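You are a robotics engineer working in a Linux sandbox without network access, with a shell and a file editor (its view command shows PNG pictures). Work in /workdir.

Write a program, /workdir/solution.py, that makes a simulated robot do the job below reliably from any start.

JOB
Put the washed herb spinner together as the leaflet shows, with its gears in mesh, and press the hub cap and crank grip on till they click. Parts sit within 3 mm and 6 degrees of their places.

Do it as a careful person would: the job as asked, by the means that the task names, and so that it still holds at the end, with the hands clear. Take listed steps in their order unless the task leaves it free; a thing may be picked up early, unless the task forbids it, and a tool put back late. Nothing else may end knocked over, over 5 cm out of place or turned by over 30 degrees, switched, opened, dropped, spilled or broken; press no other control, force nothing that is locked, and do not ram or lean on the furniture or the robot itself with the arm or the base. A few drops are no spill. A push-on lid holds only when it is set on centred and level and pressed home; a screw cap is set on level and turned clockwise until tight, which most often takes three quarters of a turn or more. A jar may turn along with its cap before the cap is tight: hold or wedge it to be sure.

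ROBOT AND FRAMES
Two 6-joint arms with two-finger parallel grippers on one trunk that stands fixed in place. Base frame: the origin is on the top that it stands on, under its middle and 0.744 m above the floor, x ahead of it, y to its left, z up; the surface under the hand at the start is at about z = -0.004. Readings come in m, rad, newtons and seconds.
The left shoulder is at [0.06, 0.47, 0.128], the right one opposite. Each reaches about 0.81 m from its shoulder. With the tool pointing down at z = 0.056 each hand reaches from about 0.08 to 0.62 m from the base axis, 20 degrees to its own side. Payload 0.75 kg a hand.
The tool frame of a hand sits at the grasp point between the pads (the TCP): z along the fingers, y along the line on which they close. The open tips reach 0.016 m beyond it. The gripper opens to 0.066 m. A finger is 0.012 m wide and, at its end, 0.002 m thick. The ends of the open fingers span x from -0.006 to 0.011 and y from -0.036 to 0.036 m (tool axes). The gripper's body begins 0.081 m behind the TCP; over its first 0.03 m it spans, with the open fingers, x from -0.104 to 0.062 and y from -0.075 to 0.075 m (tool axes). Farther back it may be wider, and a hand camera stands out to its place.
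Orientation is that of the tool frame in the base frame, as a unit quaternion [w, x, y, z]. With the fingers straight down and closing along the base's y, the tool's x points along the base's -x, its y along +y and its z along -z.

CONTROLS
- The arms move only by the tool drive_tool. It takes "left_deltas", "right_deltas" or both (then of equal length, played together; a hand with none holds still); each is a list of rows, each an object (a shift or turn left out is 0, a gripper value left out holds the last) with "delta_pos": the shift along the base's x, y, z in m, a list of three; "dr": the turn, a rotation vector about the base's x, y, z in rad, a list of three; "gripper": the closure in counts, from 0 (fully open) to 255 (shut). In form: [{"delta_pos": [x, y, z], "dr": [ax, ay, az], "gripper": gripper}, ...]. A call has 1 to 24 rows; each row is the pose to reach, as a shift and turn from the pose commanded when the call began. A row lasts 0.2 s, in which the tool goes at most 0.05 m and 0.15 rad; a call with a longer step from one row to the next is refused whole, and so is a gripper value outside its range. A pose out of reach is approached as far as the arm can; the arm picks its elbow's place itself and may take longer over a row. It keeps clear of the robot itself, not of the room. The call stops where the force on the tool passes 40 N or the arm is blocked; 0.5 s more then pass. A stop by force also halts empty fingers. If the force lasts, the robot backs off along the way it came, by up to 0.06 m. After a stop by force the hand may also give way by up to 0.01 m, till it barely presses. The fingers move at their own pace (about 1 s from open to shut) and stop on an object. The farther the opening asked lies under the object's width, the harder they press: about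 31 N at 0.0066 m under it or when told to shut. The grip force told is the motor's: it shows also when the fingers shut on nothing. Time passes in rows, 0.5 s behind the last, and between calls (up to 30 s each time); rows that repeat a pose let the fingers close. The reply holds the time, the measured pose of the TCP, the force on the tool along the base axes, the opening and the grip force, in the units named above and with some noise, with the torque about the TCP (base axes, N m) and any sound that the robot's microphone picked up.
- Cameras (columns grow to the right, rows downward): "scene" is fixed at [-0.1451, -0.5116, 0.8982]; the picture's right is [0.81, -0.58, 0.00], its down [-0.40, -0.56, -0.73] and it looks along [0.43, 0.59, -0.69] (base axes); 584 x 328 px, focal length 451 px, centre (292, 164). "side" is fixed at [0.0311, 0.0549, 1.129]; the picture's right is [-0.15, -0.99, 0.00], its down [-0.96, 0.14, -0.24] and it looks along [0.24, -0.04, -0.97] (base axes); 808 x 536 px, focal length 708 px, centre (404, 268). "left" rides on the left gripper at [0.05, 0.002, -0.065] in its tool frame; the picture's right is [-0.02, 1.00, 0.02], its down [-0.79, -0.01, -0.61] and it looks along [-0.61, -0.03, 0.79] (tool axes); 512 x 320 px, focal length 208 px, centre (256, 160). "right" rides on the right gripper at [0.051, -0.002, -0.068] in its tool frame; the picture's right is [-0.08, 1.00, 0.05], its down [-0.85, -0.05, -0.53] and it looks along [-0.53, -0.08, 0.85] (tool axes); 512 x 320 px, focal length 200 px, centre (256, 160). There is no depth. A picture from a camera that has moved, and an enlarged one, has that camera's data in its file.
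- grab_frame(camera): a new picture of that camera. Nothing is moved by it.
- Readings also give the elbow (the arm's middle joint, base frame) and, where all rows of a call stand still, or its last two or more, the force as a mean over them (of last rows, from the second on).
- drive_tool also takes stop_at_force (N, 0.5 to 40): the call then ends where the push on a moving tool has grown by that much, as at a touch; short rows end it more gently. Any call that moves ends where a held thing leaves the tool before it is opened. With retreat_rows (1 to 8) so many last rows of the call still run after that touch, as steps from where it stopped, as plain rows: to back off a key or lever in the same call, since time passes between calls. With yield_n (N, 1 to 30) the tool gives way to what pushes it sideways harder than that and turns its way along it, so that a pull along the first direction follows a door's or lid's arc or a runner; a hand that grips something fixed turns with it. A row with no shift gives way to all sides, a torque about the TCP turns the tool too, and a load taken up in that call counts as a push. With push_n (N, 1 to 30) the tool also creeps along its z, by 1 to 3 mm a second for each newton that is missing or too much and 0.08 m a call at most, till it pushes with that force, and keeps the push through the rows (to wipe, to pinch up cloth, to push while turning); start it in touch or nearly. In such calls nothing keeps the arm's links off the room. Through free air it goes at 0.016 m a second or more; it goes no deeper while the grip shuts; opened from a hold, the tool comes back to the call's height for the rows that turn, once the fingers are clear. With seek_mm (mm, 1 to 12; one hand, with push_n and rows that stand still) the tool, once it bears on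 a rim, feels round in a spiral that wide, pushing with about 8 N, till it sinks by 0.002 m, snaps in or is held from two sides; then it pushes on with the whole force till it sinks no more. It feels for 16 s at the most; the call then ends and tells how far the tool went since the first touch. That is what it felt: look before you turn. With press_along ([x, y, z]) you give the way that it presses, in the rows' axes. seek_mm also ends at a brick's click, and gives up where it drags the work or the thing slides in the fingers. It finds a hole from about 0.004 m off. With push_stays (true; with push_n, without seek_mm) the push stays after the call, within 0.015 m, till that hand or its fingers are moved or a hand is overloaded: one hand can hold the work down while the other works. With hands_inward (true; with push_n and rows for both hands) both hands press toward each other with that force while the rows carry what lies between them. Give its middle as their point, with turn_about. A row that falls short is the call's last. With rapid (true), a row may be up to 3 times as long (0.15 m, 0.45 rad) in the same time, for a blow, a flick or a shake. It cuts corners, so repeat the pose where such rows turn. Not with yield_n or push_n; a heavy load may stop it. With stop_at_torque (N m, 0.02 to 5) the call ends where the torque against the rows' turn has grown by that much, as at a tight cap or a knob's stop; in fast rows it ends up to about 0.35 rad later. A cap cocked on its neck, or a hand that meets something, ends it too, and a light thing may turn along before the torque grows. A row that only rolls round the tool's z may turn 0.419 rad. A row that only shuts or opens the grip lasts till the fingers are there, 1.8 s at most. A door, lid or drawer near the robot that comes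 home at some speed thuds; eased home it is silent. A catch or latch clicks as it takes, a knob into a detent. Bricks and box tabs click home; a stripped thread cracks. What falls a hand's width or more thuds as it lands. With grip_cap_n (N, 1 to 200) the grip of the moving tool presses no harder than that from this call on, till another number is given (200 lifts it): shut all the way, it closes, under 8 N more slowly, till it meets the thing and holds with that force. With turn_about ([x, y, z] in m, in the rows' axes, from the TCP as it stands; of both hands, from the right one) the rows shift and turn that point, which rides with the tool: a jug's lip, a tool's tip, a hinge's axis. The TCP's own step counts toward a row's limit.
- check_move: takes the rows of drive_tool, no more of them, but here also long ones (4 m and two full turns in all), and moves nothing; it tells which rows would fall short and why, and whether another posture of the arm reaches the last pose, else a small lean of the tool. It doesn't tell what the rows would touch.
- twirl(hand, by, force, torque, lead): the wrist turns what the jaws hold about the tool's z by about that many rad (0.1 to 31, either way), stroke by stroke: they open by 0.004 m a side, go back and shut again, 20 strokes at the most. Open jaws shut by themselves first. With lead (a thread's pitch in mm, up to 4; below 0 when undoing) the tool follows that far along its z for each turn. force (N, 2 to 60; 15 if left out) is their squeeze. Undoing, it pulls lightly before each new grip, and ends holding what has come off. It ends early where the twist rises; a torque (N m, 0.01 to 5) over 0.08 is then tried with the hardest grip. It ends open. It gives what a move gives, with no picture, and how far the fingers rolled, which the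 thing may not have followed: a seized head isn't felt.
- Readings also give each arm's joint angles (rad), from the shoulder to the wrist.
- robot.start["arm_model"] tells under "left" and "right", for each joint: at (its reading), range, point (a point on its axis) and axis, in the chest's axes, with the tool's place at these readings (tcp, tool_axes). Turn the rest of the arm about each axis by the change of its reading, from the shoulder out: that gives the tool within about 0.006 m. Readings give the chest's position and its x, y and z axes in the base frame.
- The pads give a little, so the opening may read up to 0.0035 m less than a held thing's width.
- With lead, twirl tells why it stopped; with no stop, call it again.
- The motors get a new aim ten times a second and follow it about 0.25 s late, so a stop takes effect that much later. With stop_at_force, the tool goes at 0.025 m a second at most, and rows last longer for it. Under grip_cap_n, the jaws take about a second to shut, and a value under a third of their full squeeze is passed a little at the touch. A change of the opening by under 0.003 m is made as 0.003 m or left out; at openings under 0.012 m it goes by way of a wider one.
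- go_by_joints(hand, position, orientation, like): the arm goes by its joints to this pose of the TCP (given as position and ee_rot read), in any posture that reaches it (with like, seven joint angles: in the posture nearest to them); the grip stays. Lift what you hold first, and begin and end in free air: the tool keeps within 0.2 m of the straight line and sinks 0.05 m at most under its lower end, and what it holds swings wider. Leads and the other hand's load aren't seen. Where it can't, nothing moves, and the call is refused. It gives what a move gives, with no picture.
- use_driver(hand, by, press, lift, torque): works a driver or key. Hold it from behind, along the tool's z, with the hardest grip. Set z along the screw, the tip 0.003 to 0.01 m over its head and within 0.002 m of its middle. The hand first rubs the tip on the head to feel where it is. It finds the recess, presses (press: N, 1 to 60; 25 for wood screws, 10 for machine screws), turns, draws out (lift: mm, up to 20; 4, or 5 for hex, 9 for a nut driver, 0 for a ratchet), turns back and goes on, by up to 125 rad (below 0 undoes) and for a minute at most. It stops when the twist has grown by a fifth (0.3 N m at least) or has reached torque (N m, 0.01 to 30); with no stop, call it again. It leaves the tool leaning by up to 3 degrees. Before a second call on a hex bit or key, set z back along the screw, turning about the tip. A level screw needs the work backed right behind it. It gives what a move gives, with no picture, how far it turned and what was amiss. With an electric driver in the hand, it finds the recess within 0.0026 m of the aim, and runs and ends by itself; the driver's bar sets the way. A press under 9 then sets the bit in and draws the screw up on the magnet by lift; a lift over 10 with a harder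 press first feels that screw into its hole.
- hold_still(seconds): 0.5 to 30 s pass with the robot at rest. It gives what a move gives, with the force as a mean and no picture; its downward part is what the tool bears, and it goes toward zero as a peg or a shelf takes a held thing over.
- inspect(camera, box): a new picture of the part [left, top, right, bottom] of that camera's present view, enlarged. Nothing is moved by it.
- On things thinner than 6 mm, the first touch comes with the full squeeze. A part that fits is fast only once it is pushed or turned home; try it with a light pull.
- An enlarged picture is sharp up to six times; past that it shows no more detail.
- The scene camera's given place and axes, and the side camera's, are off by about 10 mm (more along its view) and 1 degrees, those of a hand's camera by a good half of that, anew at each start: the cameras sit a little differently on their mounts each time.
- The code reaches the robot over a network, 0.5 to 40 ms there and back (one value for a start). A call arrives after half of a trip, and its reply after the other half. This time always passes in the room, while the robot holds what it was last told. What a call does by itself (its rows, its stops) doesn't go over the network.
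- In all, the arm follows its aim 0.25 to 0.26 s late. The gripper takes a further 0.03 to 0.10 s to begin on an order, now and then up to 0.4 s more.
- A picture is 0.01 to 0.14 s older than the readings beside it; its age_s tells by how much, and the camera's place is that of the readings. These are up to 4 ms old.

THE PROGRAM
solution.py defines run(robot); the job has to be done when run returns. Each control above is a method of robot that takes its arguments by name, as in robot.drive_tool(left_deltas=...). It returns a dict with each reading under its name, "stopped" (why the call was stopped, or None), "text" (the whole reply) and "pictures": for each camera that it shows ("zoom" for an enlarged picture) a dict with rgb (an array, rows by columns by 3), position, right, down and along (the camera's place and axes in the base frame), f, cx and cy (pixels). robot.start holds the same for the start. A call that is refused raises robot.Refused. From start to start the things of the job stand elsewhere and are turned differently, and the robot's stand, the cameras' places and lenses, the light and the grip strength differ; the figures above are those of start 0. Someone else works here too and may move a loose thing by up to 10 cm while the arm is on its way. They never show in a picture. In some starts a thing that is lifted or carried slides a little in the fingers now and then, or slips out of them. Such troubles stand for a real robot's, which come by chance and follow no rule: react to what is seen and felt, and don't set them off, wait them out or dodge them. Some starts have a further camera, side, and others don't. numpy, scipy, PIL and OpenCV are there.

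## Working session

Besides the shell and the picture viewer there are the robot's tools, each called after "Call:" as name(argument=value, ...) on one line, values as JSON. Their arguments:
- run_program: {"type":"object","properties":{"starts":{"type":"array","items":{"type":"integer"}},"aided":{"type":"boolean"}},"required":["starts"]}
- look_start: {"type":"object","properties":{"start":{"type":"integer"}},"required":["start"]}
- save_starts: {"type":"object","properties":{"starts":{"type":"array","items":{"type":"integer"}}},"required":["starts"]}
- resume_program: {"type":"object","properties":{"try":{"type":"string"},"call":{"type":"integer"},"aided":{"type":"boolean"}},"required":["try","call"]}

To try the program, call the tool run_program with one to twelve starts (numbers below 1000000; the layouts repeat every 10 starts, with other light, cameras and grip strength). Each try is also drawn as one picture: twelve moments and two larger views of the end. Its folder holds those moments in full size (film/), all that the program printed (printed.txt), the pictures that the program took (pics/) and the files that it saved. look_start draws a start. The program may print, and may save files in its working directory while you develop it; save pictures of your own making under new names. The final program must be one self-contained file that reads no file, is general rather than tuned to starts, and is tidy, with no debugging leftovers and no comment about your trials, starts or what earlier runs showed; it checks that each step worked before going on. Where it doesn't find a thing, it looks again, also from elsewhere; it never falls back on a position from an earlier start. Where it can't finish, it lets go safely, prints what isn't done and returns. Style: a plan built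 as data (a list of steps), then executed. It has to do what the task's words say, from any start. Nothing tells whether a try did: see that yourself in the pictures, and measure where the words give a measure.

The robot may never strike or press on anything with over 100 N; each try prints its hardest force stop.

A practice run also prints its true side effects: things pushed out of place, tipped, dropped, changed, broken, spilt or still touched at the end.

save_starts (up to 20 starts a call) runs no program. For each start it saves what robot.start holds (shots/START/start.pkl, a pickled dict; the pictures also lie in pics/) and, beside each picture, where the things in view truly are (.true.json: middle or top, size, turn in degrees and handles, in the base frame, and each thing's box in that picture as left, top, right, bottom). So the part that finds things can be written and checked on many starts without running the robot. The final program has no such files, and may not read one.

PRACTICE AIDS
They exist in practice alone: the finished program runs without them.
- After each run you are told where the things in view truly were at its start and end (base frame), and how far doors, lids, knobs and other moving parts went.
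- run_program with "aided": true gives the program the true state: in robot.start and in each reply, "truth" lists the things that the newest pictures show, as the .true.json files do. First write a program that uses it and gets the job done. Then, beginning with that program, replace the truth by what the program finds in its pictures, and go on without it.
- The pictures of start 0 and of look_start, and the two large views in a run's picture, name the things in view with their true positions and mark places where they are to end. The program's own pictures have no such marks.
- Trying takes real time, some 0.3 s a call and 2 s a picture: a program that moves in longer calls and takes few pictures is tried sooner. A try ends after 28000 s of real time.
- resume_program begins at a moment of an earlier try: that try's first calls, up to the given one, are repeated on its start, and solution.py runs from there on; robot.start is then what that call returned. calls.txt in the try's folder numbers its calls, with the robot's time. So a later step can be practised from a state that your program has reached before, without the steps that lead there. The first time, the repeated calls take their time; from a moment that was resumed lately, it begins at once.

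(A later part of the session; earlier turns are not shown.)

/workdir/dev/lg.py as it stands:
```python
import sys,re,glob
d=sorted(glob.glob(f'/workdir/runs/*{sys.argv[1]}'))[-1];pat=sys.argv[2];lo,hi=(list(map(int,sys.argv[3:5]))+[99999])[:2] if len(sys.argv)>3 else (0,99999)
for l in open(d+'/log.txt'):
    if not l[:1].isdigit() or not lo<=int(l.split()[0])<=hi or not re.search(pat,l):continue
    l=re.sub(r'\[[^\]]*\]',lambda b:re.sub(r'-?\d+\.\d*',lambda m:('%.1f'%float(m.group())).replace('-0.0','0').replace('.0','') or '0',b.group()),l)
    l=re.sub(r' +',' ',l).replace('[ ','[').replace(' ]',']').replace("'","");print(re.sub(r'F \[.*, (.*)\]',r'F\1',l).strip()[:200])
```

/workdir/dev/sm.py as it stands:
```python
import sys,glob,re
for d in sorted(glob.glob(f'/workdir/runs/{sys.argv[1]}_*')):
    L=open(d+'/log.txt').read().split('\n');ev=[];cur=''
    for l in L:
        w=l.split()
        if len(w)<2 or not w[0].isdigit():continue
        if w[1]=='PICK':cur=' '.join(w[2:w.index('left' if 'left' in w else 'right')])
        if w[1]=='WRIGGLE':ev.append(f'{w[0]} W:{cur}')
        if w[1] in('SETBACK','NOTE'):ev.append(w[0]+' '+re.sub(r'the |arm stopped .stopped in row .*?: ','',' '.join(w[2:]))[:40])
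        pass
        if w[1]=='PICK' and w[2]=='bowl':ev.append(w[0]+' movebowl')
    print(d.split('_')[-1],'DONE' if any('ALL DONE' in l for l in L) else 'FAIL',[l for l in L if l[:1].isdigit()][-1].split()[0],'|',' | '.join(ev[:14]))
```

Call:
run_program(starts=[94,95,96,97,98,99,100,101,102,103])

```text
start 94: the program ran to its end; ended at 652 s after 919 calls; force stops 0; side effects: none; picture: runs/032_start94/film.png
truly, at the start (base frame, m): spinner bowl middle [0.408, 0.157, 0.033], turned -84.0 degrees; spinner basket middle [0.246, 0.369, 0.023], turned -121.0 degrees; drive plate middle [0.455, 0.406, 0.02], turned -80.0 degrees; spinner lid middle [0.468, -0.068, 0.007], turned -103.0 degrees; pinion gear middle [0.237, 0.5, 0.003], turned -98.0 degrees; idler gear middle [0.262, 0.233, 0.003], turned -93.0 degrees; idler gear middle [0.225, 0.157, 0.003], turned -84.0 degrees; idler gear middle [0.327, -0.175, 0.003], turned -127.0 degrees; crank wheel middle [0.282, -0.045, 0.015], turned -83.0 degrees; hub cap middle [0.256, 0.041, 0.001], turned 112.0 degrees; crank grip middle [0.358, -0.103, 0.007], turned 102.0 degrees; sediment cartridge middle [0.485, -0.409, 0.04], turned -105.0 degrees; filter housing middle [0.343, -0.33, 0.051], turned 102.0 degrees; filter base middle [0.405, -0.563, 0.016], turned -113.0 degrees; resin cartridge middle [0.284, -0.381, 0.04], turned -107.0 degrees; seal ring middle [0.237, -0.504, 0.009], turned -108.0 degrees
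truly, at the end (base frame, m): spinner bowl middle [0.407, 0.156, 0.033], turned -85.0 degrees; spinner basket middle [0.408, 0.156, 0.032], turned -132.0 degrees; drive plate middle [0.408, 0.155, 0.081], turned -109.0 degrees; spinner lid middle [0.408, 0.156, 0.077], turned -81.0 degrees; pinion gear middle [0.408, 0.155, 0.084], turned -109.0 degrees; idler gear middle [0.412, 0.131, 0.084], turned -60.0 degrees; idler gear middle [0.428, 0.171, 0.084], turned -59.0 degrees; idler gear middle [0.384, 0.165, 0.084], turned 63.0 degrees; crank wheel middle [0.407, 0.155, 0.096], turned -124.0 degrees; hub cap middle [0.408, 0.155, 0.105], turned 137.0 degrees; crank grip middle [0.388, 0.127, 0.114], turned 104.0 degrees; resin cartridge middle [0.284, -0.381, 0.04], turned -107.0 degrees; purple lolly stick middle [0.278, 0.612, 0.042], turned -91.0 degrees; carbon cartridge middle [0.217, -0.375, 0.04], turned -78.0 degrees; filter housing middle [0.343, -0.33, 0.051], turned 102.0 degrees; orange lolly stick middle [0.353, 0.611, 0.042], turned -91.0 degrees

start 95: the program ran to its end; ended at 628 s after 935 calls; force stops 0; side effects: none; picture: runs/032_start95/film.png
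truly, at the start (base frame, m): spinner bowl middle [0.388, 0.118, 0.032], turned -100.0 degrees; spinner basket middle [0.529, 0.311, 0.022], turned -99.0 degrees; drive plate middle [0.358, 0.325, 0.019], turned -75.0 degrees; spinner lid middle [0.477, -0.038, 0.005], turned -74.0 degrees; pinion gear middle [0.49, 0.4, 0.001], turned -95.0 degrees; idler gear middle [0.322, -0.096, 0.001], turned -98.0 degrees; idler gear middle [0.24, 0.145, 0.001], turned -96.0 degrees; idler gear middle [0.226, 0.078, 0.001], turned -133.0 degrees; crank wheel middle [0.25, -0.042, 0.013], turned -92.0 degrees; hub cap middle [0.234, 0.248, -0.002], turned 80.0 degrees; crank grip middle [0.158, -0.138, 0.005], turned 112.0 degrees; sediment cartridge middle [0.421, -0.381, 0.038], turned -59.0 degrees; resin cartridge middle [0.352, -0.379, 0.038], turned -83.0 degrees; carbon cartridge middle [0.272, -0.392, 0.038], turned -42.0 degrees; filter base middle [0.4, -0.58, 0.016], turned -119.0 degrees; filter housing middle [0.485, -0.303, 0.053], turned 122.0 degrees
truly, at the end (base frame, m): spinner bowl middle [0.388, 0.118, 0.032], turned -100.0 degrees; spinner basket middle [0.388, 0.117, 0.031], turned -146.0 degrees; drive plate middle [0.387, 0.118, 0.082], turned -91.0 degrees; spinner lid middle [0.387, 0.118, 0.077], turned -72.0 degrees; pinion gear middle [0.387, 0.118, 0.084], turned -149.0 degrees; idler gear middle [0.362, 0.124, 0.084], turned 62.0 degrees; idler gear middle [0.405, 0.138, 0.084], turned -33.0 degrees; idler gear middle [0.395, 0.093, 0.084], turned -34.0 degrees; crank wheel middle [0.387, 0.118, 0.097], turned -169.0 degrees; hub cap middle [0.387, 0.118, 0.106], turned 79.0 degrees; crank grip middle [0.352, 0.112, 0.115], turned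 140.0 degrees; carbon cartridge middle [0.272, -0.392, 0.038], turned -42.0 degrees; resin cartridge middle [0.352, -0.379, 0.038], turned -83.0 degrees; purple lolly stick middle [0.368, 0.594, 0.04], turned -97.0 degrees; seal ring middle [0.213, -0.482, 0.007], turned -107.0 degrees; filter housing middle [0.189, -0.309, 0.053], turned 40.0 degrees

start 96: the program ran to its end; ended at 629 s after 924 calls; force stops 0; side effects: none; picture: runs/032_start96/film.png
truly, at the start (base frame, m): spinner bowl middle [0.395, 0.217, 0.033], turned -121.0 degrees; spinner basket middle [0.486, 0.408, 0.024], turned -106.0 degrees; drive plate middle [0.283, 0.409, 0.02], turned -60.0 degrees; spinner lid middle [0.467, -0.039, 0.007], turned -98.0 degrees; pinion gear middle [0.32, -0.101, 0.003], turned -63.0 degrees; idler gear middle [0.384, -0.114, 0.003], turned -85.0 degrees; idler gear middle [0.269, 0.179, 0.003], turned -81.0 degrees; idler gear middle [0.206, 0.142, 0.003], turned -75.0 degrees; crank wheel middle [0.282, 0.014, 0.015], turned -74.0 degrees; hub cap middle [0.272, 0.27, 0.001], turned 118.0 degrees; crank grip middle [0.385, 0.543, 0.007], turned 80.0 degrees; filter housing middle [0.365, -0.195, 0.057], turned 116.0 degrees; filter housing middle [0.27, -0.233, 0.057], turned 86.0 degrees; purple lolly stick middle [0.28, 0.632, 0.042], turned -71.0 degrees; orange lolly stick middle [0.351, 0.656, 0.042], turned -71.0 degrees; filter housing middle [0.474, -0.271, 0.057], turned 91.0 degrees
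truly, at the end (base frame, m): spinner bowl middle [0.397, 0.215, 0.033], turned -121.0 degrees; spinner basket middle [0.397, 0.215, 0.032], turned -138.0 degrees; drive plate middle [0.397, 0.215, 0.082], turned -75.0 degrees; spinner lid middle [0.397, 0.215, 0.078], turned -86.0 degrees; pinion gear middle [0.397, 0.215, 0.085], turned -20.0 degrees; idler gear middle [0.418, 0.23, 0.085], turned 124.0 degrees; idler gear middle [0.374, 0.226, 0.085], turned -112.0 degrees; idler gear middle [0.399, 0.19, 0.085], turned -45.0 degrees; crank wheel middle [0.396, 0.215, 0.097], turned -130.0 degrees; hub cap middle [0.397, 0.215, 0.107], turned 122.0 degrees; crank grip middle [0.374, 0.189, 0.115], turned -55.0 degrees; seal ring middle [0.233, -0.424, 0.01], turned -90.0 degrees; seal ring middle [0.233, -0.521, 0.01], turned -90.0 degrees; purple lolly stick middle [0.28, 0.632, 0.042], turned -71.0 degrees; resin cartridge middle [0.343, -0.325, 0.04], turned -124.0 degrees; carbon cartridge middle [0.245, -0.316, 0.04], turned -88.0 degrees

start 97: the program ran to its end; ended at 575 s after 835 calls; force stops 0; side effects: none; picture: runs/032_start97/film.png
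truly, at the start (base frame, m): spinner bowl middle [0.382, 0.192, 0.036], turned -80.0 degrees; spinner basket middle [0.239, 0.383, 0.026], turned -87.0 degrees; drive plate middle [0.495, 0.407, 0.022], turned -88.0 degrees; spinner lid middle [0.472, 0.044, 0.008], turned -88.0 degrees; pinion gear middle [0.248, 0.141, 0.003], turned -71.0 degrees; idler gear middle [0.294, 0.513, 0.003], turned -101.0 degrees; idler gear middle [0.342, -0.112, 0.003], turned -91.0 degrees; idler gear middle [0.184, 0.207, 0.003], turned -105.0 degrees; crank wheel middle [0.312, 0.018, 0.016], turned -105.0 degrees; hub cap middle [0.182, -0.022, 0.001], turned 118.0 degrees; crank grip middle [0.204, 0.277, 0.008], turned 57.0 degrees; resin cartridge middle [0.335, -0.353, 0.04], turned -115.0 degrees; filter base middle [0.443, -0.534, 0.017], turned -115.0 degrees; sediment cartridge middle [0.448, -0.334, 0.04], turned -108.0 degrees; filter housing middle [0.416, -0.257, 0.055], turned 113.0 degrees; seal ring middle [0.231, -0.489, 0.009], turned -83.0 degrees
truly, at the end (base frame, m): spinner bowl middle [0.381, 0.191, 0.036], turned -80.0 degrees; spinner basket middle [0.381, 0.19, 0.035], turned -85.0 degrees; drive plate middle [0.382, 0.191, 0.089], turned -119.0 degrees; spinner lid middle [0.381, 0.191, 0.084], turned 151.0 degrees; pinion gear middle [0.382, 0.191, 0.091], turned -120.0 degrees; idler gear middle [0.357, 0.204, 0.091], turned -137.0 degrees; idler gear middle [0.406, 0.205, 0.091], turned 125.0 degrees; idler gear middle [0.382, 0.163, 0.091], turned -88.0 degrees; crank wheel middle [0.382, 0.191, 0.105], turned -132.0 degrees; hub cap middle [0.382, 0.191, 0.115], turned 73.0 degrees; crank grip middle [0.357, 0.164, 0.124], turned 56.0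 degrees; resin cartridge middle [0.335, -0.353, 0.04], turned -115.0 degrees; seal ring middle [0.231, -0.489, 0.009], turned -83.0 degrees; seal rest middle [0.231, -0.489, 0.0], turned -83.0 degrees; seal ring middle [0.22, -0.398, 0.009], turned -83.0 degrees; carbon cartridge middle [0.265, -0.314, 0.04], turned -87.0 degrees

start 98: the program ran to its end; ended at 607 s after 883 calls; force stops 0; side effects: none; picture: runs/032_start98/film.png
truly, at the start (base frame, m): spinner bowl middle [0.396, 0.136, 0.038], turned -78.0 degrees; spinner basket middle [0.299, 0.34, 0.028], turned -100.0 degrees; drive plate middle [0.486, 0.364, 0.024], turned -76.0 degrees; spinner lid middle [0.449, -0.062, 0.01], turned -78.0 degrees; pinion gear middle [0.254, 0.116, 0.005], turned -113.0 degrees; idler gear middle [0.196, 0.15, 0.005], turned -93.0 degrees; idler gear middle [0.266, 0.163, 0.005], turned -96.0 degrees; idler gear middle [0.373, 0.448, 0.005], turned -74.0 degrees; crank wheel middle [0.266, -0.055, 0.018], turned -93.0 degrees; hub cap middle [0.282, -0.143, 0.003], turned 83.0 degrees; crank grip middle [0.309, -0.205, 0.01], turned 56.0 degrees; filter housing middle [0.356, -0.247, 0.058], turned 40.0 degrees; filter housing middle [0.26, -0.287, 0.058], turned 116.0 degrees; filter housing middle [0.451, -0.306, 0.058], turned 102.0 degrees; resin cartridge middle [0.359, -0.371, 0.042], turned -108.0 degrees; carbon cartridge middle [0.265, -0.386, 0.042], turned -111.0 degrees
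truly, at the end (base frame, m): spinner bowl middle [0.396, 0.136, 0.038], turned -78.0 degrees; spinner basket middle [0.396, 0.136, 0.037], turned -114.0 degrees; drive plate middle [0.395, 0.136, 0.09], turned -108.0 degrees; spinner lid middle [0.395, 0.135, 0.085], turned -60.0 degrees; pinion gear middle [0.395, 0.136, 0.093], turned -168.0 degrees; idler gear middle [0.409, 0.112, 0.093], turned -69.0 degrees; idler gear middle [0.368, 0.135, 0.093], turned -117.0 degrees; idler gear middle [0.409, 0.159, 0.093], turned -116.0 degrees; crank wheel middle [0.395, 0.135, 0.106], turned -139.0 degrees; hub cap middle [0.395, 0.136, 0.116], turned 101.0 degrees; crank grip middle [0.367, 0.111, 0.125], turned -103.0 degrees; carbon cartridge middle [0.265, -0.386, 0.042], turned -111.0 degrees; purple lolly stick middle [0.275, 0.602, 0.044], turned -89.0 degrees; orange lolly stick middle [0.35, 0.604, 0.044], turned -89.0 degrees; resin cartridge middle [0.359, -0.371, 0.042], turned -108.0 degrees; seal ring middle [0.201, -0.5, 0.013], turned -104.0 degrees

start 99: the program ran to its end; ended at 628 s after 943 calls; force stops 0; side effects: none; picture: runs/032_start99/film.png
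truly, at the start (base frame, m): spinner bowl middle [0.38, 0.207, 0.034], turned -101.0 degrees; spinner basket middle [0.279, 0.39, 0.025], turned -108.0 degrees; drive plate middle [0.471, 0.399, 0.021], turned -90.0 degrees; spinner lid middle [0.458, 0.006, 0.008], turned -87.0 degrees; pinion gear middle [0.253, 0.084, 0.004], turned -62.0 degrees; idler gear middle [0.409, -0.142, 0.004], turned -124.0 degrees; idler gear middle [0.226, 0.155, 0.004], turned -93.0 degrees; idler gear middle [0.306, 0.505, 0.004], turned -68.0 degrees; crank wheel middle [0.305, -0.021, 0.016], turned -60.0 degrees; hub cap middle [0.162, 0.23, 0.002], turned 72.0 degrees; crank grip middle [0.332, -0.162, 0.009], turned 95.0 degrees; green lolly stick middle [0.445, 0.613, 0.043], turned -104.0 degrees; orange lolly stick middle [0.372, 0.632, 0.043], turned -104.0 degrees; purple lolly stick middle [0.3, 0.651, 0.043], turned -104.0 degrees; filter housing middle [0.249, -0.27, 0.061], turned 99.0 degrees; filter housing middle [0.397, -0.255, 0.061], turned 96.0 degrees
truly, at the end (base frame, m): spinner bowl middle [0.379, 0.206, 0.034], turned -101.0 degrees; spinner basket middle [0.38, 0.206, 0.033], turned -118.0 degrees; drive plate middle [0.38, 0.206, 0.083], turned -118.0 degrees; spinner lid middle [0.38, 0.206, 0.078], turned -57.0 degrees; pinion gear middle [0.38, 0.206, 0.085], turned -50.0 degrees; idler gear middle [0.392, 0.229, 0.085], turned 77.0 degrees; idler gear middle [0.355, 0.205, 0.085], turned -90.0 degrees; idler gear middle [0.394, 0.185, 0.085], turned -114.0 degrees; crank wheel middle [0.38, 0.206, 0.097], turned 7.0 degrees; hub cap middle [0.38, 0.206, 0.106], turned 108.0 degrees; crank grip middle [0.414, 0.211, 0.115], turned -58.0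 degrees; carbon cartridge middle [0.296, -0.388, 0.041], turned -45.0 degrees; seal ring middle [0.199, -0.464, 0.01], turned -84.0 degrees; purple lolly stick middle [0.3, 0.651, 0.043], turned -104.0 degrees; orange lolly stick middle [0.372, 0.632, 0.043], turned -104.0 degrees; resin cartridge middle [0.321, -0.318, 0.041], turned -72.0 degrees

start 100: the program ran to its end; ended at 537 s after 865 calls; force stops 0; side effects: none; picture: runs/032_start100/film.png
truly, at the start (base frame, m): spinner bowl middle [0.38, 0.183, 0.036], turned -63.0 degrees; spinner basket middle [0.268, 0.36, 0.026], turned -121.0 degrees; drive plate middle [0.453, 0.37, 0.023], turned -97.0 degrees; spinner lid middle [0.459, -0.045, 0.009], turned -102.0 degrees; pinion gear middle [0.518, 0.448, 0.005], turned -72.0 degrees; idler gear middle [0.269, -0.138, 0.005], turned -94.0 degrees; idler gear middle [0.26, 0.169, 0.005], turned -111.0 degrees; idler gear middle [0.256, 0.121, 0.005], turned -63.0 degrees; crank wheel middle [0.322, -0.016, 0.017], turned -99.0 degrees; hub cap middle [0.225, 0.013, 0.003], turned 87.0 degrees; crank grip middle [0.173, 0.218, 0.009], turned 78.0 degrees; sediment cartridge middle [0.452, -0.395, 0.042], turned -106.0 degrees; resin cartridge middle [0.34, -0.371, 0.042], turned -116.0 degrees; filter base middle [0.369, -0.571, 0.019], turned -107.0 degrees; filter housing middle [0.486, -0.293, 0.056], turned 103.0 degrees; orange lolly stick middle [0.365, 0.612, 0.044], turned -92.0 degrees
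truly, at the end (base frame, m): spinner bowl middle [0.379, 0.182, 0.036], turned -62.0 degrees; spinner basket middle [0.379, 0.183, 0.035], turned -116.0 degrees; drive plate middle [0.378, 0.182, 0.086], turned -128.0 degrees; spinner lid middle [0.379, 0.182, 0.081], turned -86.0 degrees; pinion gear middle [0.378, 0.182, 0.088], turned -129.0 degrees; idler gear middle [0.401, 0.196, 0.088], turned -75.0 degrees; idler gear middle [0.356, 0.193, 0.088], turned -172.0 degrees; idler gear middle [0.381, 0.156, 0.088], turned -52.0 degrees; crank wheel middle [0.379, 0.182, 0.1], turned -107.0 degrees; hub cap middle [0.378, 0.182, 0.11], turned 115.0 degrees; crank grip middle [0.369, 0.149, 0.119], turned 92.0 degrees; resin cartridge middle [0.34, -0.371, 0.042], turned -116.0 degrees; carbon cartridge middle [0.209, -0.366, 0.042], turned -140.0 degrees; purple lolly stick middle [0.29, 0.614, 0.044], turned -92.0 degrees; seal ring middle [0.226, -0.458, 0.012], turned -92.0 degrees; orange lolly stick middle [0.365, 0.612, 0.044], turned -92.0 degrees

start 101: the program ran to its end; ended at 653 s after 968 calls; force stops 0; side effects: none; picture: runs/032_start101/film.png
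truly, at the start (base frame, m): spinner bowl middle [0.424, 0.183, 0.036], turned -88.0 degrees; spinner basket middle [0.486, 0.329, 0.026], turned -93.0 degrees; drive plate middle [0.259, 0.361, 0.023], turned -89.0 degrees; spinner lid middle [0.442, -0.026, 0.009], turned -67.0 degrees; pinion gear middle [0.239, 0.217, 0.005], turned -39.0 degrees; idler gear middle [0.301, 0.171, 0.005], turned -76.0 degrees; idler gear middle [0.378, -0.137, 0.005], turned -70.0 degrees; idler gear middle [0.328, -0.107, 0.005], turned -89.0 degrees; crank wheel middle [0.292, 0.002, 0.017], turned -125.0 degrees; hub cap middle [0.2, 0.08, 0.003], turned 124.0 degrees; crank grip middle [0.421, 0.446, 0.009], turned 71.0 degrees; filter base middle [0.387, -0.556, 0.02], turned -89.0 degrees; resin cartridge middle [0.375, -0.335, 0.042], turned -136.0 degrees; sediment cartridge middle [0.494, -0.339, 0.042], turned -140.0 degrees; carbon cartridge middle [0.286, -0.332, 0.042], turned -43.0 degrees; seal ring middle [0.234, -0.462, 0.011], turned -109.0 degrees
truly, at the end (base frame, m): spinner bowl middle [0.426, 0.181, 0.036], turned -88.0 degrees; spinner basket middle [0.426, 0.181, 0.035], turned -109.0 degrees; drive plate middle [0.427, 0.181, 0.086], turned -114.0 degrees; spinner lid middle [0.427, 0.181, 0.081], turned -46.0 degrees; pinion gear middle [0.427, 0.181, 0.089], turned 9.0 degrees; idler gear middle [0.446, 0.162, 0.089], turned -138.0 degrees; idler gear middle [0.402, 0.175, 0.089], turned 126.0 degrees; idler gear middle [0.435, 0.206, 0.089], turned -17.0 degrees; crank wheel middle [0.427, 0.182, 0.101], turned -139.0 degrees; hub cap middle [0.427, 0.181, 0.111], turned -179.0 degrees; crank grip middle [0.4, 0.159, 0.12], turned -64.0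 degrees; seal ring middle [0.234, -0.462, 0.011], turned -109.0 degrees; carbon cartridge middle [0.286, -0.332, 0.042], turned -43.0 degrees; purple lolly stick middle [0.233, 0.628, 0.044], turned -87.0 degrees; orange lolly stick middle [0.308, 0.632, 0.044], turned -87.0 degrees; resin cartridge middle [0.375, -0.335, 0.042], turned -136.0 degrees

start 102: the program ran to its end; ended at 650 s after 857 calls; force stops 0; side effects: none; picture: runs/032_start102/film.png
truly, at the start (base frame, m): spinner bowl middle [0.449, 0.158, 0.039], turned -63.0 degrees; spinner basket middle [0.477, 0.379, 0.029], turned -102.0 degrees; drive plate middle [0.315, 0.378, 0.026], turned -80.0 degrees; spinner lid middle [0.483, -0.02, 0.012], turned -83.0 degrees; pinion gear middle [0.245, 0.234, 0.008], turned -87.0 degrees; idler gear middle [0.307, 0.491, 0.008], turned -116.0 degrees; idler gear middle [0.318, 0.15, 0.008], turned -108.0 degrees; idler gear middle [0.304, 0.071, 0.008], turned -82.0 degrees; crank wheel middle [0.289, -0.04, 0.02], turned -61.0 degrees; hub cap middle [0.424, -0.161, 0.006], turned 73.0 degrees; crank grip middle [0.294, -0.113, 0.013], turned 60.0 degrees; sediment cartridge middle [0.451, -0.36, 0.045], turned -60.0 degrees; filter base middle [0.398, -0.554, 0.023], turned -81.0 degrees; carbon cartridge middle [0.294, -0.372, 0.045], turned -99.0 degrees; resin cartridge middle [0.352, -0.33, 0.045], turned -121.0 degrees; seal ring middle [0.227, -0.542, 0.015], turned -71.0 degrees
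truly, at the end (base frame, m): spinner bowl middle [0.449, 0.159, 0.039], turned -62.0 degrees; spinner basket middle [0.449, 0.159, 0.038], turned -92.0 degrees; drive plate middle [0.45, 0.16, 0.089], turned -110.0 degrees; spinner lid middle [0.449, 0.16, 0.084], turned -109.0 degrees; pinion gear middle [0.45, 0.16, 0.092], turned -47.0 degrees; idler gear middle [0.475, 0.165, 0.092], turned 59.0 degrees; idler gear middle [0.432, 0.18, 0.092], turned -158.0 degrees; idler gear middle [0.441, 0.135, 0.092], turned 35.0 degrees; crank wheel middle [0.45, 0.16, 0.104], turned 106.0 degrees; hub cap middle [0.45, 0.16, 0.113], turned -91.0 degrees; crank grip middle [0.44, 0.194, 0.122], turned 105.0 degrees; carbon cartridge middle [0.294, -0.372, 0.045], turned -99.0 degrees; purple lolly stick middle [0.254, 0.627, 0.047], turned -82.0 degrees; seal ring middle [0.196, -0.455, 0.015], turned -71.0 degrees; seal ring middle [0.227, -0.542, 0.015], turned -71.0 degrees; orange lolly stick middle [0.328, 0.637, 0.047], turned -82.0 degrees

start 103: the program ran to its end; ended at 645 s after 977 calls; force stops 0; side effects: none; picture: runs/032_start103/film.png
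truly, at the start (base frame, m): spinner bowl middle [0.367, 0.237, 0.038], turned -86.0 degrees; spinner basket middle [0.438, 0.434, 0.029], turned -74.0 degrees; drive plate middle [0.286, 0.413, 0.026], turned -70.0 degrees; spinner lid middle [0.455, 0.041, 0.012], turned -91.0 degrees; pinion gear middle [0.365, -0.064, 0.008], turned -120.0 degrees; idler gear middle [0.206, 0.243, 0.008], turned -44.0 degrees; idler gear middle [0.261, 0.194, 0.008], turned -91.0 degrees; idler gear middle [0.348, 0.533, 0.008], turned -116.0 degrees; crank wheel middle [0.318, 0.027, 0.02], turned -77.0 degrees; hub cap middle [0.218, -0.023, 0.006], turned 99.0 degrees; crank grip middle [0.214, 0.147, 0.013], turned 138.0 degrees; seal ring middle [0.301, -0.459, 0.015], turned -90.0 degrees; carbon cartridge middle [0.345, -0.331, 0.045], turned -83.0 degrees; filter base middle [0.483, -0.537, 0.022], turned -107.0 degrees; seal ring middle [0.3, -0.558, 0.015], turned -90.0 degrees; seal rest middle [0.3, -0.558, 0.006], turned -90.0 degrees
truly, at the end (base frame, m): spinner bowl middle [0.368, 0.236, 0.038], turned -86.0 degrees; spinner basket middle [0.368, 0.236, 0.038], turned -102.0 degrees; drive plate middle [0.367, 0.235, 0.088], turned -83.0 degrees; spinner lid middle [0.368, 0.236, 0.083], turned -155.0 degrees; pinion gear middle [0.367, 0.235, 0.09], turned 103.0 degrees; idler gear middle [0.345, 0.225, 0.09], turned -25.0 degrees; idler gear middle [0.37, 0.261, 0.09], turned -118.0 degrees; idler gear middle [0.388, 0.22, 0.09], turned -147.0 degrees; crank wheel middle [0.367, 0.235, 0.103], turned -127.0 degrees; hub cap middle [0.367, 0.235, 0.112], turned 71.0 degrees; crank grip middle [0.346, 0.208, 0.121], turned -166.0 degrees; seal ring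 middle [0.301, -0.459, 0.015], turned -90.0 degrees; purple lolly stick middle [0.27, 0.632, 0.047], turned -70.0 degrees; seal ring middle [0.3, -0.558, 0.015], turned -90.0 degrees; carbon cartridge middle [0.345, -0.331, 0.045], turned -83.0 degrees; seal rest middle [0.3, -0.558, 0.006], turned -90.0 degrees
```

```bash
cd /workdir; python dev/sm.py 032; grep -c snap runs/032_start*/log.txt | tr '\n' ' '; grep -h TEXT runs/032_start*/log.txt | sed 's/^[0-9]* *//; s/[0-9.]\+/N/g' | cut -c1-140 | sort | uniq -c | sort -rn | head -20
```

```text
start100 DONE 865 | 
start101 DONE 968 | 272 W:lid | 340 W:lid | 404 W:pinion
start102 DONE 857 | 485 W:idler 2
start103 DONE 977 | 578 W:idler 2 | 820 crank grip is not where it should be | 897 W:crank grip
start94 DONE 919 | 116 views of crank wheel do not agree
start95 DONE 935 | 
start96 DONE 924 | 306 W:lid | 864 W:crank grip
start97 DONE 835 | 
start98 DONE 883 | 429 W:idler 1
start99 DONE 943 | 722 W:hub cap | 856 W:crank grip
runs/032_start100/log.txt:2 runs/032_start101/log.txt:5 runs/032_start102/log.txt:3 runs/032_start103/log.txt:5 runs/032_start94/log.txt:3 runs/032_start95/log.txt:2 runs/032_start96/log.txt:4 runs/032_start97/log.txt:2 runs/032_start98/log.txt:3 runs/032_start99/log.txt:4      20 TEXT None heard: snap
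```

View /workdir/runs/032_start97/film.png

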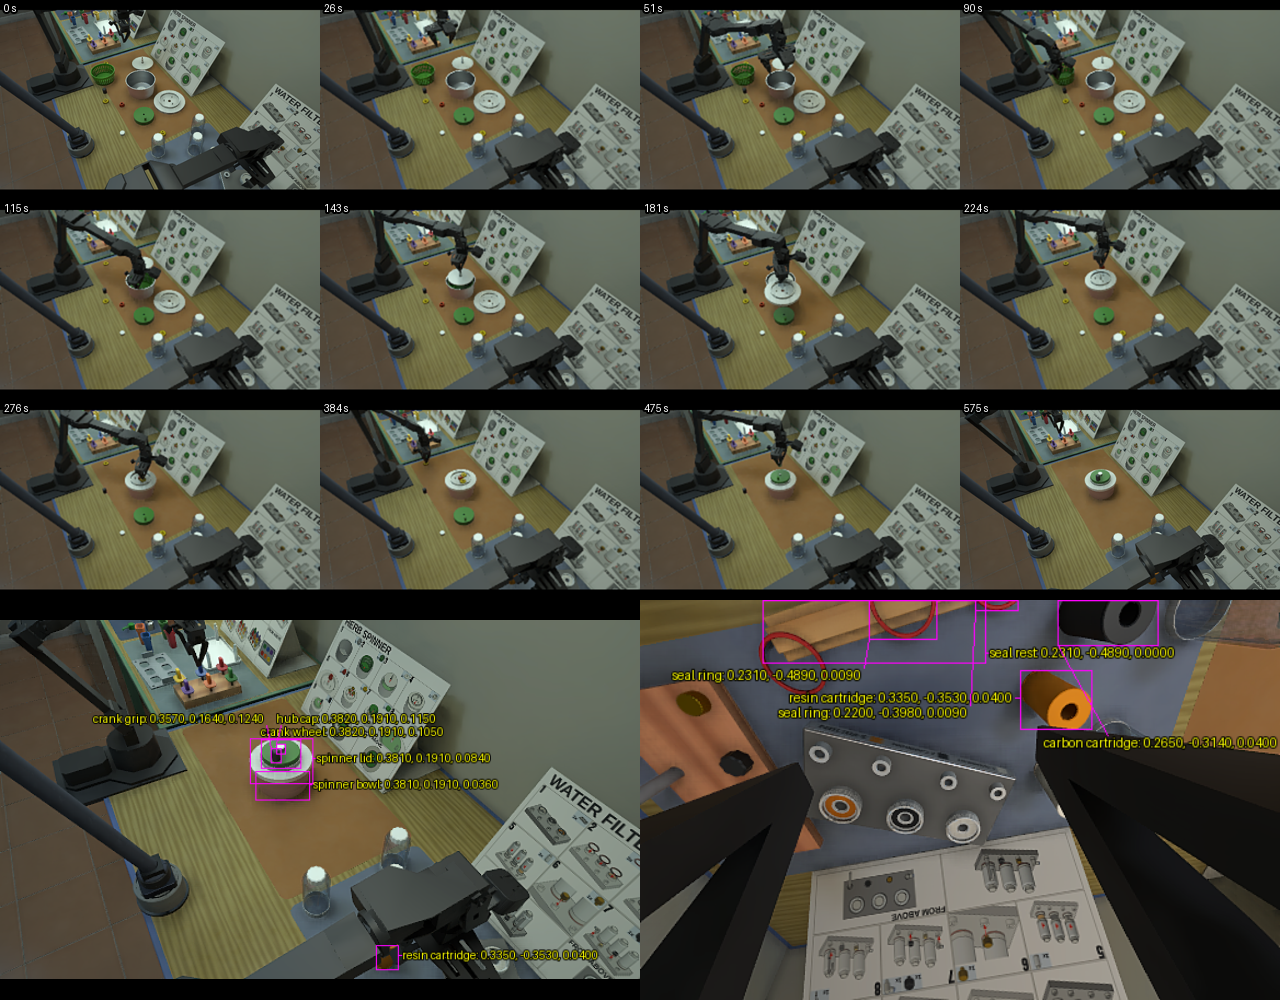

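```bash
cd /workdir && cp -r src tmp/src_032 && cat src/30_view.py && sed -n 1,99p src/10_head.py
```

```text
# ---------------------------------------------------------------- measuring in pictures

class Picture:
    def __init__(self, data):
        self.rgb = cv2.GaussianBlur(np.asarray(data["rgb"], np.float32), (0, 0), 0.7)
        self.f, self.centre = float(data["f"]), np.array([data["cx"], data["cy"]], float) - 0.5
        self.size = np.array(self.rgb.shape[1::-1])
        axes = np.array([data["right"], data["down"], data["along"]]).T
        self.camera = pose(Rotation.from_matrix(axes).as_matrix(), data["position"])

    def project(self, local):
        return local[..., :2] / np.maximum(local[..., 2:], 1e-3) * self.f + self.centre

    def shows(self, pixels, margin=3):
        return ((pixels > margin) & (pixels < self.size - 1 - margin)).all(-1)

    def sample(self, pixels, image=None):
        pixels = np.asarray(pixels, np.float32)
        return cv2.remap(self.rgb if image is None else image, pixels[..., 0], pixels[..., 1],
                         cv2.INTER_LINEAR, borderMode=cv2.BORDER_REPLICATE)

    def edges_across(self, pixels, normals, reach):
        """Offsets (px) and strengths (0 to 1) of the clearest edges along each normal."""
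        steps = np.arange(-reach - 4, reach + 5)
        line = pixels[:, None] + steps[:, None] * normals[:, None]
        along = normals[:, None, ::-1] * (1, -1)
        colour = np.mean([self.sample(line + k * along) for k in (-2, -1, 0, 1, 2)], 0)
        slope = (colour[:, 2:] - colour[:, :-2]) / 2
        size = norm(slope, axis=-1)
        before, middle, after = size[:, 2:-4], size[:, 3:-3], size[:, 4:-2]
        sharp = np.minimum(middle, norm(slope[:, 3:-3] - (slope[:, :-6] + slope[:, 6:]) / 2, axis=-1))
        sharp = sharp / (1.0 + 0.008 * colour[:, 4:-4].mean(-1))
        strength = np.where((middle > before) & (middle >= after), sharp ** 2 / (sharp ** 2 + 2 * sharp + 1.5), 0)
        offset = steps[4:-4] + 0.5 * (before - after) / np.minimum(before - 2 * middle + after, -1e-6)
        best = np.argsort(-strength, 1)[:, :5]
        return np.take_along_axis(offset, best, 1), np.take_along_axis(strength, best, 1)


@dataclass
class Fit:
    pose: np.ndarray
    score: float = 0.0
    count: int = 0
    scores: dict = field(default_factory=dict)
    sure: bool = False
    marked: bool = False  # whether the edges that show its turn were seen


class View:
    """The pictures taken from one place of a camera, and the fitting of shapes to them."""

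    def __init__(self, picture, camera, scale):
        self.pictures, self.camera, self.scale = [picture], camera, scale * MM
        self.screens, self.source = [], None

    def zoom(self, points, margin=0.0):
        """Adds an enlarged picture of the region that holds these points."""
        if len(points) == 0:
            return
        whole, local = self.pictures[0], self.local(np.atleast_2d(points))
        pixels, rim = whole.project(local), margin * whole.f / max(local[:, 2].min(), 0.03)
        low, high = np.clip(pixels.min(0) - rim, 0, whole.size), np.clip(pixels.max(0) + rim, 0, whole.size)
        share = max(((high - low) / whole.size).max(), 1 / 6)
        if share < 0.8 and (high > low).all():
            corner = np.clip((low + high - whole.size * share) / 2, 0, whole.size * (1 - share))
            self.pictures.append(Picture(self.source(np.r_[corner, corner + whole.size * share].round(2).tolist())))

    def screen(self, shape, frame, scale=None):
        """Declares a body that hides what lies behind it."""
        self.screens.append((shape, inv(frame), scale or self.scale))

    def hidden(self, points):
        hidden = np.zeros(len(points), bool)
        for shape, back, scale in self.screens:
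            hidden |= shape.hides(apply(back, points) / scale, apply(back, self.camera[:3, 3]) / scale)
        return hidden

    def local(self, points):
        return (points - self.camera[:3, 3]) @ self.camera[:3, :3]

    def outline(self, shape, frame, only=None):
        """The visible edge points of a shape at this pose, with their directions and tags."""
        eye = apply(inv(frame), self.camera[:3, 3]) / self.scale
        points, tangents, tags = shape.outline(eye)
        world = apply(frame, points * self.scale)
        keep = self.pictures[0].shows(self.pictures[0].project(self.local(world))) & ((tags != "foot") | (eye[2] < 0))
        if only is not None:
            keep &= np.isin(tags, only)
        keep[keep] = ~shape.hides(points[keep], eye) & ~self.hidden(world[keep])
        return world[keep], tangents[keep] @ frame[:3, :3].T, tags[keep]

    def edges(self, points, tangents, reach):
        """For each point: the direction across its edge, the offsets (m) and strengths of edges seen there, and the blur."""
        local, heading = self.local(points), tangents @ self.camera[:3, :3]
        flat = local[:, :2] / local[:, 2:]
        normals = unit(heading[:, :2] - flat * heading[:, 2:])[:, ::-1] * (1, -1)
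        across = np.c_[normals, -(normals * flat).sum(1)] @ self.camera[:3, :3].T
        offsets, strengths, blur = np.zeros((len(points), 5)), np.zeros((len(points), 5)), np.ones(len(points))
        left = np.ones(len(points), bool)
        for picture in sorted(self.pictures, key=lambda p: -p.f):
            pixels = picture.project(local)
            mine = left & picture.shows(pixels)
            if mine.any():
                grain = local[mine, 2] / picture.f
                width = int(np.clip(reach / np.median(grain), 3, 60))
                found, strengths[mine] = picture.edges_across(pixels[mine], normals[mine], width)
                offsets[mine], blur[mine] = found * grain[:, None], np.hypot(0.55 * grain, 0.08 * MM)
                left &= ~mine
        return across, offsets, strengths, blur

    def shows(self, shape, frame, mark):
        return len(self.outline(shape, frame, [mark.tag])[0]) >= mark.least

    def support(self, shape, frame, mark):
        """How well the picture's edges bear out a shape's mark at this pose, from 0 to 1."""
        points, tangents, _ = self.outline(shape, frame, [mark.tag])
        if len(points) < mark.least:
            return 0.0
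        _, offsets, strengths, blur = self.edges(points, tangents, 2 * mark.slack * MM)
        width = np.hypot(blur, mark.slack * MM)[:, None]
        return float((strengths * np.exp(-0.5 * (offsets / width) ** 2)).max(1).sum() / (len(points) + 6))

    def _settle(self, shape, frame, prior, stiffness, reach, only):
        """One round of fitting: edges are gathered once, and several starts are annealed onto them."""
        points, tangents, tags = self.outline(shape, frame, only)
        if len(points) < 12:
            return Fit(frame)
        across, offsets, strengths, blur = self.edges(points, tangents, reach)
        slope = np.c_[across, np.cross(points - frame[:3, 3], across)]
        home = difference(prior, frame)
        loose = inv(slope.T @ slope / (len(points) * (reach / 6) ** 2) + stiffness)
        starts = 16 if reach > 1.2 * MM else 1
        change = np.random.default_rng(0).standard_normal((starts, 6)) @ np.linalg.cholesky(loose).T
        change[0] = 0
        for share in np.r_[np.geomspace(0.3, 0.02, 10), 0, 0, 0]:
            width = np.hypot(blur, reach * share)
            miss = offsets - (change @ slope.T)[..., None]
            pull = strengths * np.exp(-0.5 * (miss / width[:, None]) ** 2)
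            nearest = pull.argmax(-1)[..., None]
            weight = np.take_along_axis(pull, nearest, -1)[..., 0]
            weighted = slope.T * (weight / width ** 2)[:, None]
            hessian = weighted @ slope + stiffness
            push = weighted @ np.take_along_axis(miss, nearest, -1) + ((home - change) @ stiffness)[..., None]
            change = change + np.linalg.solve(hessian, push)[..., 0]
        strain = (((change - home) @ stiffness) * (change - home)).sum(1)
        best = np.argmax(weight.sum(1) - strain / 2)
        scores = {tag: float(weight[best, tags == tag].mean()) for tag in set(tags.tolist())}
        return Fit(nudged(frame, change[best]), float(weight[best].mean()), len(points), scores)

    def fit(self, shape, guess, shift, tilt, spin=0.01 * DEG, only=None, reach=None):
        """Fits a shape's pose, given a guess and its likely errors in place, tilt and turn about its axis."""
        axes = guess[:3, :3]
        stiffness = np.zeros((6, 6))
        stiffness[:3, :3] = axes @ np.diag(np.ones(3) / np.square(shift)) @ axes.T
        stiffness[3:, 3:] = axes @ np.diag(1 / np.square([tilt, tilt, spin])) @ axes.T
        result, reach = Fit(guess), reach or min(2.5 * np.max(shift), 8 * MM)
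        for width in (reach, reach / 2, min(reach / 4, 1.1 * MM), 0.4 * MM):
            result = self._settle(shape, result.pose, guess, stiffness, width, only)
        return result

    def search(self, shape, guess, radius, depth, only=None):
        """The pose, shifted sideways and along the line of sight, at which the shape's edges match best."""
        points, tangents, _ = self.outline(shape, guess, only)
        if len(points) < 12:
            return guess
        thin = slice(None, None, len(points) // 200 + 1)
        local, heading = self.local(points[thin]), tangents[thin] @ self.camera[:3, :3]
        picture = max(self.pictures, key=lambda p: (p.shows(p.project(local)).mean() > 0.8, p.f))
        ray = unit(local.mean(0))
        step = max(radius / 14, 0.8 * norm(local.mean(0)) / picture.f)
        heading = heading[:, :2] - local[:, :2] / local[:, 2:] * heading[:, 2:]
        bins = np.round((np.arctan2(heading[:, 1], heading[:, 0]) / np.pi + 0.5) * 6).astype(int) % 6
        maps = self._edge_maps(picture, 0.7 * step * picture.f / np.median(local[:, 2]))
        axes = np.vstack([self.camera[:2, :3], ray])
        across, along = np.arange(-radius, radius + step / 2, step), np.linspace(-depth, depth, 7)
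        shifts = np.stack(np.meshgrid(across, across, along), -1).reshape(-1, 3) @ axes
        pixels = np.clip(np.round(picture.project(local + shifts[:, None])), 0, picture.size - 1).astype(int)
        best = maps[bins, pixels[..., 1], pixels[..., 0]].sum(1).argmax()
        return shifted(guess, self.camera[:3, :3] @ shifts[best])

    @staticmethod
    def _edge_maps(picture, blur):
        fine = picture.rgb - cv2.GaussianBlur(picture.rgb, (0, 0), 3)
        dx, dy = cv2.Sobel(fine, -1, 1, 0) / 8, cv2.Sobel(fine, -1, 0, 1) / 8
        floor = 1.5 + 0.02 * picture.rgb.mean(-1)
        sizes = np.array([norm(dx * np.cos(a) + dy * np.sin(a), axis=-1) for a in np.arange(6) * np.pi / 6])
        maps = (sizes - sizes.mean(0)) / (sizes.max(0) + floor)
        maps[:, [0, -1]], maps[:, :, [0, -1]] = 0, 0
        return np.array([cv2.GaussianBlur(m, (0, 0), max(blur, 0.6)) for m in maps])

    def spin(self, shape, frame, mark, loyalty):
        """The pose, turned about its axis, at which the marking edges match best. The given turn gets a head start."""
        best, most = frame, self.support(shape, frame, mark) + loyalty
        if not loyalty or most < 0.5:
            for angle in np.arange(-mark.period / 2, mark.period / 2, mark.step):
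                turned = frame @ pose(rot_z(angle * DEG))
                support = self.support(shape, turned, mark)
                if support > most:
                    best, most = turned, support
        return best

    def spots(self, kind, floor, count=5, cell=2.5 * MM):
        """Likely places of a part that stands at this height, by its colour against its surround, best first."""
        picture = self.pictures[0]
        grid = np.stack(np.meshgrid(*(np.arange(*span, cell) for span in WORK_AREA), [floor]), -1)[:, :, 0]
        tones = (np.log(picture.rgb + 10) @ kind.tone).astype(np.float32)
        angles, contrasts = np.arange(24) * np.pi / 12, []
        for radius, height in kind.rims:
            points = grid + UP * height * self.scale
            pixels = picture.project(self.local(points))
            seen = picture.shows(pixels, 0)
            seen[seen] = ~self.hidden(points[seen])
            tone = cv2.blur(np.where(seen, picture.sample(pixels, tones), -1e4), (2, 2))
            tone[tone < -1e2] = np.nan
            inner, outer = (np.array([np.roll(tone, -np.round(step[1::-1]).astype(int), (0, 1))
                                      for step in polar((radius + side * (4.5 + radius / 25)) * self.scale / cell, angles)])
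                            for side in (-1, 1))
            contrasts.append(np.nan_to_num(np.tanh((inner - outer) / 0.35)))
        clarity = cv2.GaussianBlur((np.max(contrasts, 0) + np.min(contrasts, 0) / 4).mean(0), (0, 0), 0.8)
        peaks = (clarity == cv2.dilate(clarity, np.ones((15, 15)))) & (clarity > 0.42)
        return list(grid[peaks][np.argsort(-clarity[peaks])[:count]])


"""Puts the herb spinner together: basket, drive plate, lid, pinion, idlers, crank wheel, hub cap, crank grip.

Each part is found by its colour and then measured by fitting its known outline to the hand camera's
pictures. The held part and its seat are measured in the same view, so the arm's own errors cancel.
"""
import re
from contextlib import suppress
from dataclasses import dataclass, field
from itertools import product

import cv2
import numpy as np
from scipy.optimize import least_squares
from scipy.spatial.transform import Rotation

MM = 1e-3
DEG = np.pi / 180
UP = np.array([0.0, 0.0, 1.0])
WORK_AREA = (0.06, 0.66), (-0.36, 0.68)
norm, inv = np.linalg.norm, np.linalg.inv


# ---------------------------------------------------------------- geometry

def rot(vector):
    return Rotation.from_rotvec(np.array(vector, float)).as_matrix()


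def rot_z(angle):
    return rot(UP * angle)


def rotvec(matrix):
    return Rotation.from_matrix(matrix).as_rotvec()


def pose(rotation=None, position=None):
    result = np.eye(4)
    if rotation is not None:
        result[:3, :3] = rotation
    if position is not None:
        result[:3, 3] = position
    return result


def apply(frame, points):
    return np.asarray(points) @ frame[:3, :3].T + frame[:3, 3]


def shifted(frame, shift):
    return pose(frame[:3, :3], frame[:3, 3] + shift)


def nudged(frame, change):
    """The frame, shifted by change[:3] and turned about its own origin by change[3:]."""
    return pose(rot(change[3:6]) @ frame[:3, :3], frame[:3, 3] + change[:3])


def difference(goal, frame):
    return np.r_[goal[:3, 3] - frame[:3, 3], rotvec(goal[:3, :3] @ frame[:3, :3].T)]


def unit(vector):
    return vector / (norm(vector, axis=-1, keepdims=True) + 1e-12)


def swing(a, b):
    """The least turn that takes direction a to direction b, as a rotation vector."""
    axis = np.cross(a, b)
    return unit(axis) * np.arctan2(norm(axis), np.dot(a, b))


def levelled(frame, axis=UP):
    """The frame, turned about its own origin by as little as it takes to point its z along this axis."""
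    return pose(rot(swing(frame[:3, 2], axis)) @ frame[:3, :3], frame[:3, 3])


def wrap(angle, period=2 * np.pi):
    return (angle + period / 2) % period - period / 2


def bearing(vector):
    return np.arctan2(vector[1], vector[0])


def heading_of(tool):
    """The way that a hand faces: level, across its closing line, from its camera toward its fingers."""
    return bearing(tool[:3, 1]) - np.pi / 2


def facing(heading, lean=0.0):
    """The tool's axes with the fingers down, its camera looking along heading, and the tips leaning that way."""
    return rot_z(heading) @ rot((0, -lean, 0)) @ np.diag([-1.0, 1.0, -1.0])


def polar(radius, angle, height=0.0):
    return np.stack(np.broadcast_arrays(radius * np.cos(angle), radius * np.sin(angle), height), -1)
```

```bash
cd /workdir && cat dev/load.py; cat dev/ed.py; cat tmp/top.py; python dev/lg.py 023_start62 'SETBACK|PICK|TEXT|DONE' 900 1400 | cut -c1-160 | head
```

```text
import glob,pickle,sys,time
for _f in sorted(glob.glob('/workdir/src/*.py')): exec(compile(open(_f).read(),_f,'exec'))
exec(open('/workdir/dev/hook.py').read())
SHAPES={n:k.shape for n,k in NK.items()}
def gam(I,g=0.65): return (255*(np.clip(I,0,255)/255.)**g).astype(np.uint8)
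def mont(ims,cols,out='/workdir/tmp/a.png',k=1):
    h=max(i.shape[0] for i in ims);w=max(i.shape[1] for i in ims)
    M=np.zeros((h*-(-len(ims)//cols),w*cols,3),np.uint8)
    for j,i in enumerate(ims): M[j//cols*h:j//cols*h+i.shape[0],j%cols*w:j%cols*w+i.shape[1]]=i
    if k!=1:M=cv2.resize(M,None,fx=k,fy=k,interpolation=cv2.INTER_AREA)
    cv2.imwrite(out,M[...,::-1])
def over(v,items,i=-1):
    P=v.pictures[i];I=np.ascontiguousarray(gam(P.rgb))
    for S,T in items:
        for u,w in P.project(v.local(v.outline(S,T)[0])): 
            if abs(u)<3000 and abs(w)<3000: cv2.circle(I,(int(round(u)),int(round(w))),1,(255,0,255),-1)
    return I
import json,os
class Run:
    def __init__(s,name):
        s.d=sorted(glob.glob(f'/workdir/runs/*{name}'))[-1]
        fs=sorted((f for f in glob.glob(s.d+'/pics/*.png') if not os.path.basename(f).startswith('000')),key=lambda f:int(os.path.basename(f).split('_')[0]))
        ns=[int(l.split()[0]) for l in open(s.d+'/calls.txt') if l[:1].isdigit() and ('grab_frame' in l or 'inspect' in l)]
        s.files=dict(zip(ns[len(ns)-len(fs):],fs));s.views=[];s.arm=[];s.truth=[]
        with open(s.d+'/views.pkl','rb') as f:
            while True:
                try:x=pickle.load(f);(s.views if 'pics' in x else s.truth if 'truth' in x else s.arm).append(x)
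                except EOFError:break
    def data(s,n):
        f=s.files[n];j=json.load(open(f[:-3]+'json'));j['rgb']=cv2.imread(f)[...,::-1];return j
    def img(s,n): return gam(cv2.imread(s.files[n])[...,::-1])
    def view(s,x):
        ps=[Picture(s.data(int(str(p).split('_')[0]))) for p in x['pics']];v=View(ps[0],x['camera'],x['scale']);v.pictures=ps
        v.screens=[(SHAPES[k] if isinstance(k,str) else Fingers(2*(k or 0)*MM),b,c) for k,b,c in x['screens']];return v
    def show(s,n,kind=None,i=-1):
        x=[x for x in s.views if x['n']<=n and (kind is None or x['items'][0][0]==kind)][-1];return over(s.view(x),[(SHAPES[k],T) for k,T in x['items']],i)
import glob
def sub(a,b):
    hits=[f for f in sorted(glob.glob('/workdir/src/*.py')) if a in open(f).read()];assert len(hits)==1,(hits,a)
    s=open(hits[0]).read();assert s.count(a)==1,('twice',a);open(hits[0],'w').write(s.replace(a,b))
def span(a,z,b):
    hits=[f for f in sorted(glob.glob('/workdir/src/*.py')) if a in open(f).read()];assert len(hits)==1,(hits,a)
    s=open(hits[0]).read();assert s.count(a)==1,('twice',a);i=s.index(a);j=s.index(z,i+1) if z else len(s);open(hits[0],'w').write(s[:i]+b+s[j:])
exec(open('/workdir/dev/load.py').read())
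def lying(view,kind,place,unit):
    out=[]
    for rest in (0,*kind.rests):
        for heading in np.arange(0,360 if rest%180 else 1,30):
            axes=rot_z(heading*DEG)@rot((0,rest*DEG,0));ax=axes[:,2]
            g=pose(axes,place+(UP*kind.sole(ax)-ax*(1,1,0)*kind.height/2)*unit)
            st=view.search(kind.shape,g,8*MM,2*MM,ROUND)
            f=view.fit(kind.shape,st,3*MM,(8 if rest%180 else 1.5)*DEG,only=ROUND,reach=3*MM)
            out.append((f.score,rest,heading,f))
    return sorted(out,key=lambda o:-o[0])
ims=[]
for s,n,k,dx in [(71,354,'cap',0),(71,357,'cap',0),(71,360,'grip',0),(71,363,'grip',0),(73,280,'idler',0),(73,283,'idler',0),(73,298,'grip',0),(73,301,'grip',0),(75,348,'idler',0),(75,348,'grip',0),(72,333,'grip',0),(73,292,'cap',0),(73,286,'idler',0),(73,268,'pinion',0)]:
    r=Run(f'025_start{s}');x=[x for x in r.views if x['tag']=='fell' and x['n']==n][0];v=r.view(x);kind=NK[k];c=x['items'][0][1][:3,3]
    sp=v.spots(kind,c[2]);sp.sort(key=lambda p:norm(p[1]-c))
    if not sp: print(s,n,k,'no spot');continue
    t=time.time();o=lying(v,kind,sp[0][1],v.scale);best=o[0][3]
    other=[q for q in o if q[3].pose[:3,2]@best.pose[:3,2]<0.85][0]
    print(s,n,k,'spot %.2f off %.0f'%(sp[0][0],norm(sp[0][1]-c)/MM),'best %.2f %d %d n%d tilt %.0f'%(*o[0][:3],best.count,np.arccos(best.pose[2,2])/DEG),'| next %.2f %d %d'%other[:3],'| upright %.2f'%[q for q in o if q[1]==0][0][0],'%.1fs'%(time.time()-t))
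    ims.append(over(v,[(kind.shape,best.pose)])[:,96:416])
mont(ims,7,k=0.6)
917 TEXT stopped in row 18 (left hand): the held thing left the tool; the commanded pose is now the measured one heard: thud | stopped in row 18 (left hand): th
917 SETBACK the left arm stopped (stopped in row 18 (left hand): the held thing left the tool; the commanded pose is now the measured one)
991 PICK crank grip left -30.0 15.0 1 0.44 [534.1 157.4 114.6]
996 SETBACK the crank grip is not where it should be
1068 PICK crank grip left -30.0 30.0 1 0.54 [540.7 154.3 111]
1073 SETBACK the crank grip is not where it should be
1148 PICK crank grip left -30.0 30.0 1 0.54 [540.4 155.4 110.4]
1157 SETBACK the crank grip is not where it should be
```

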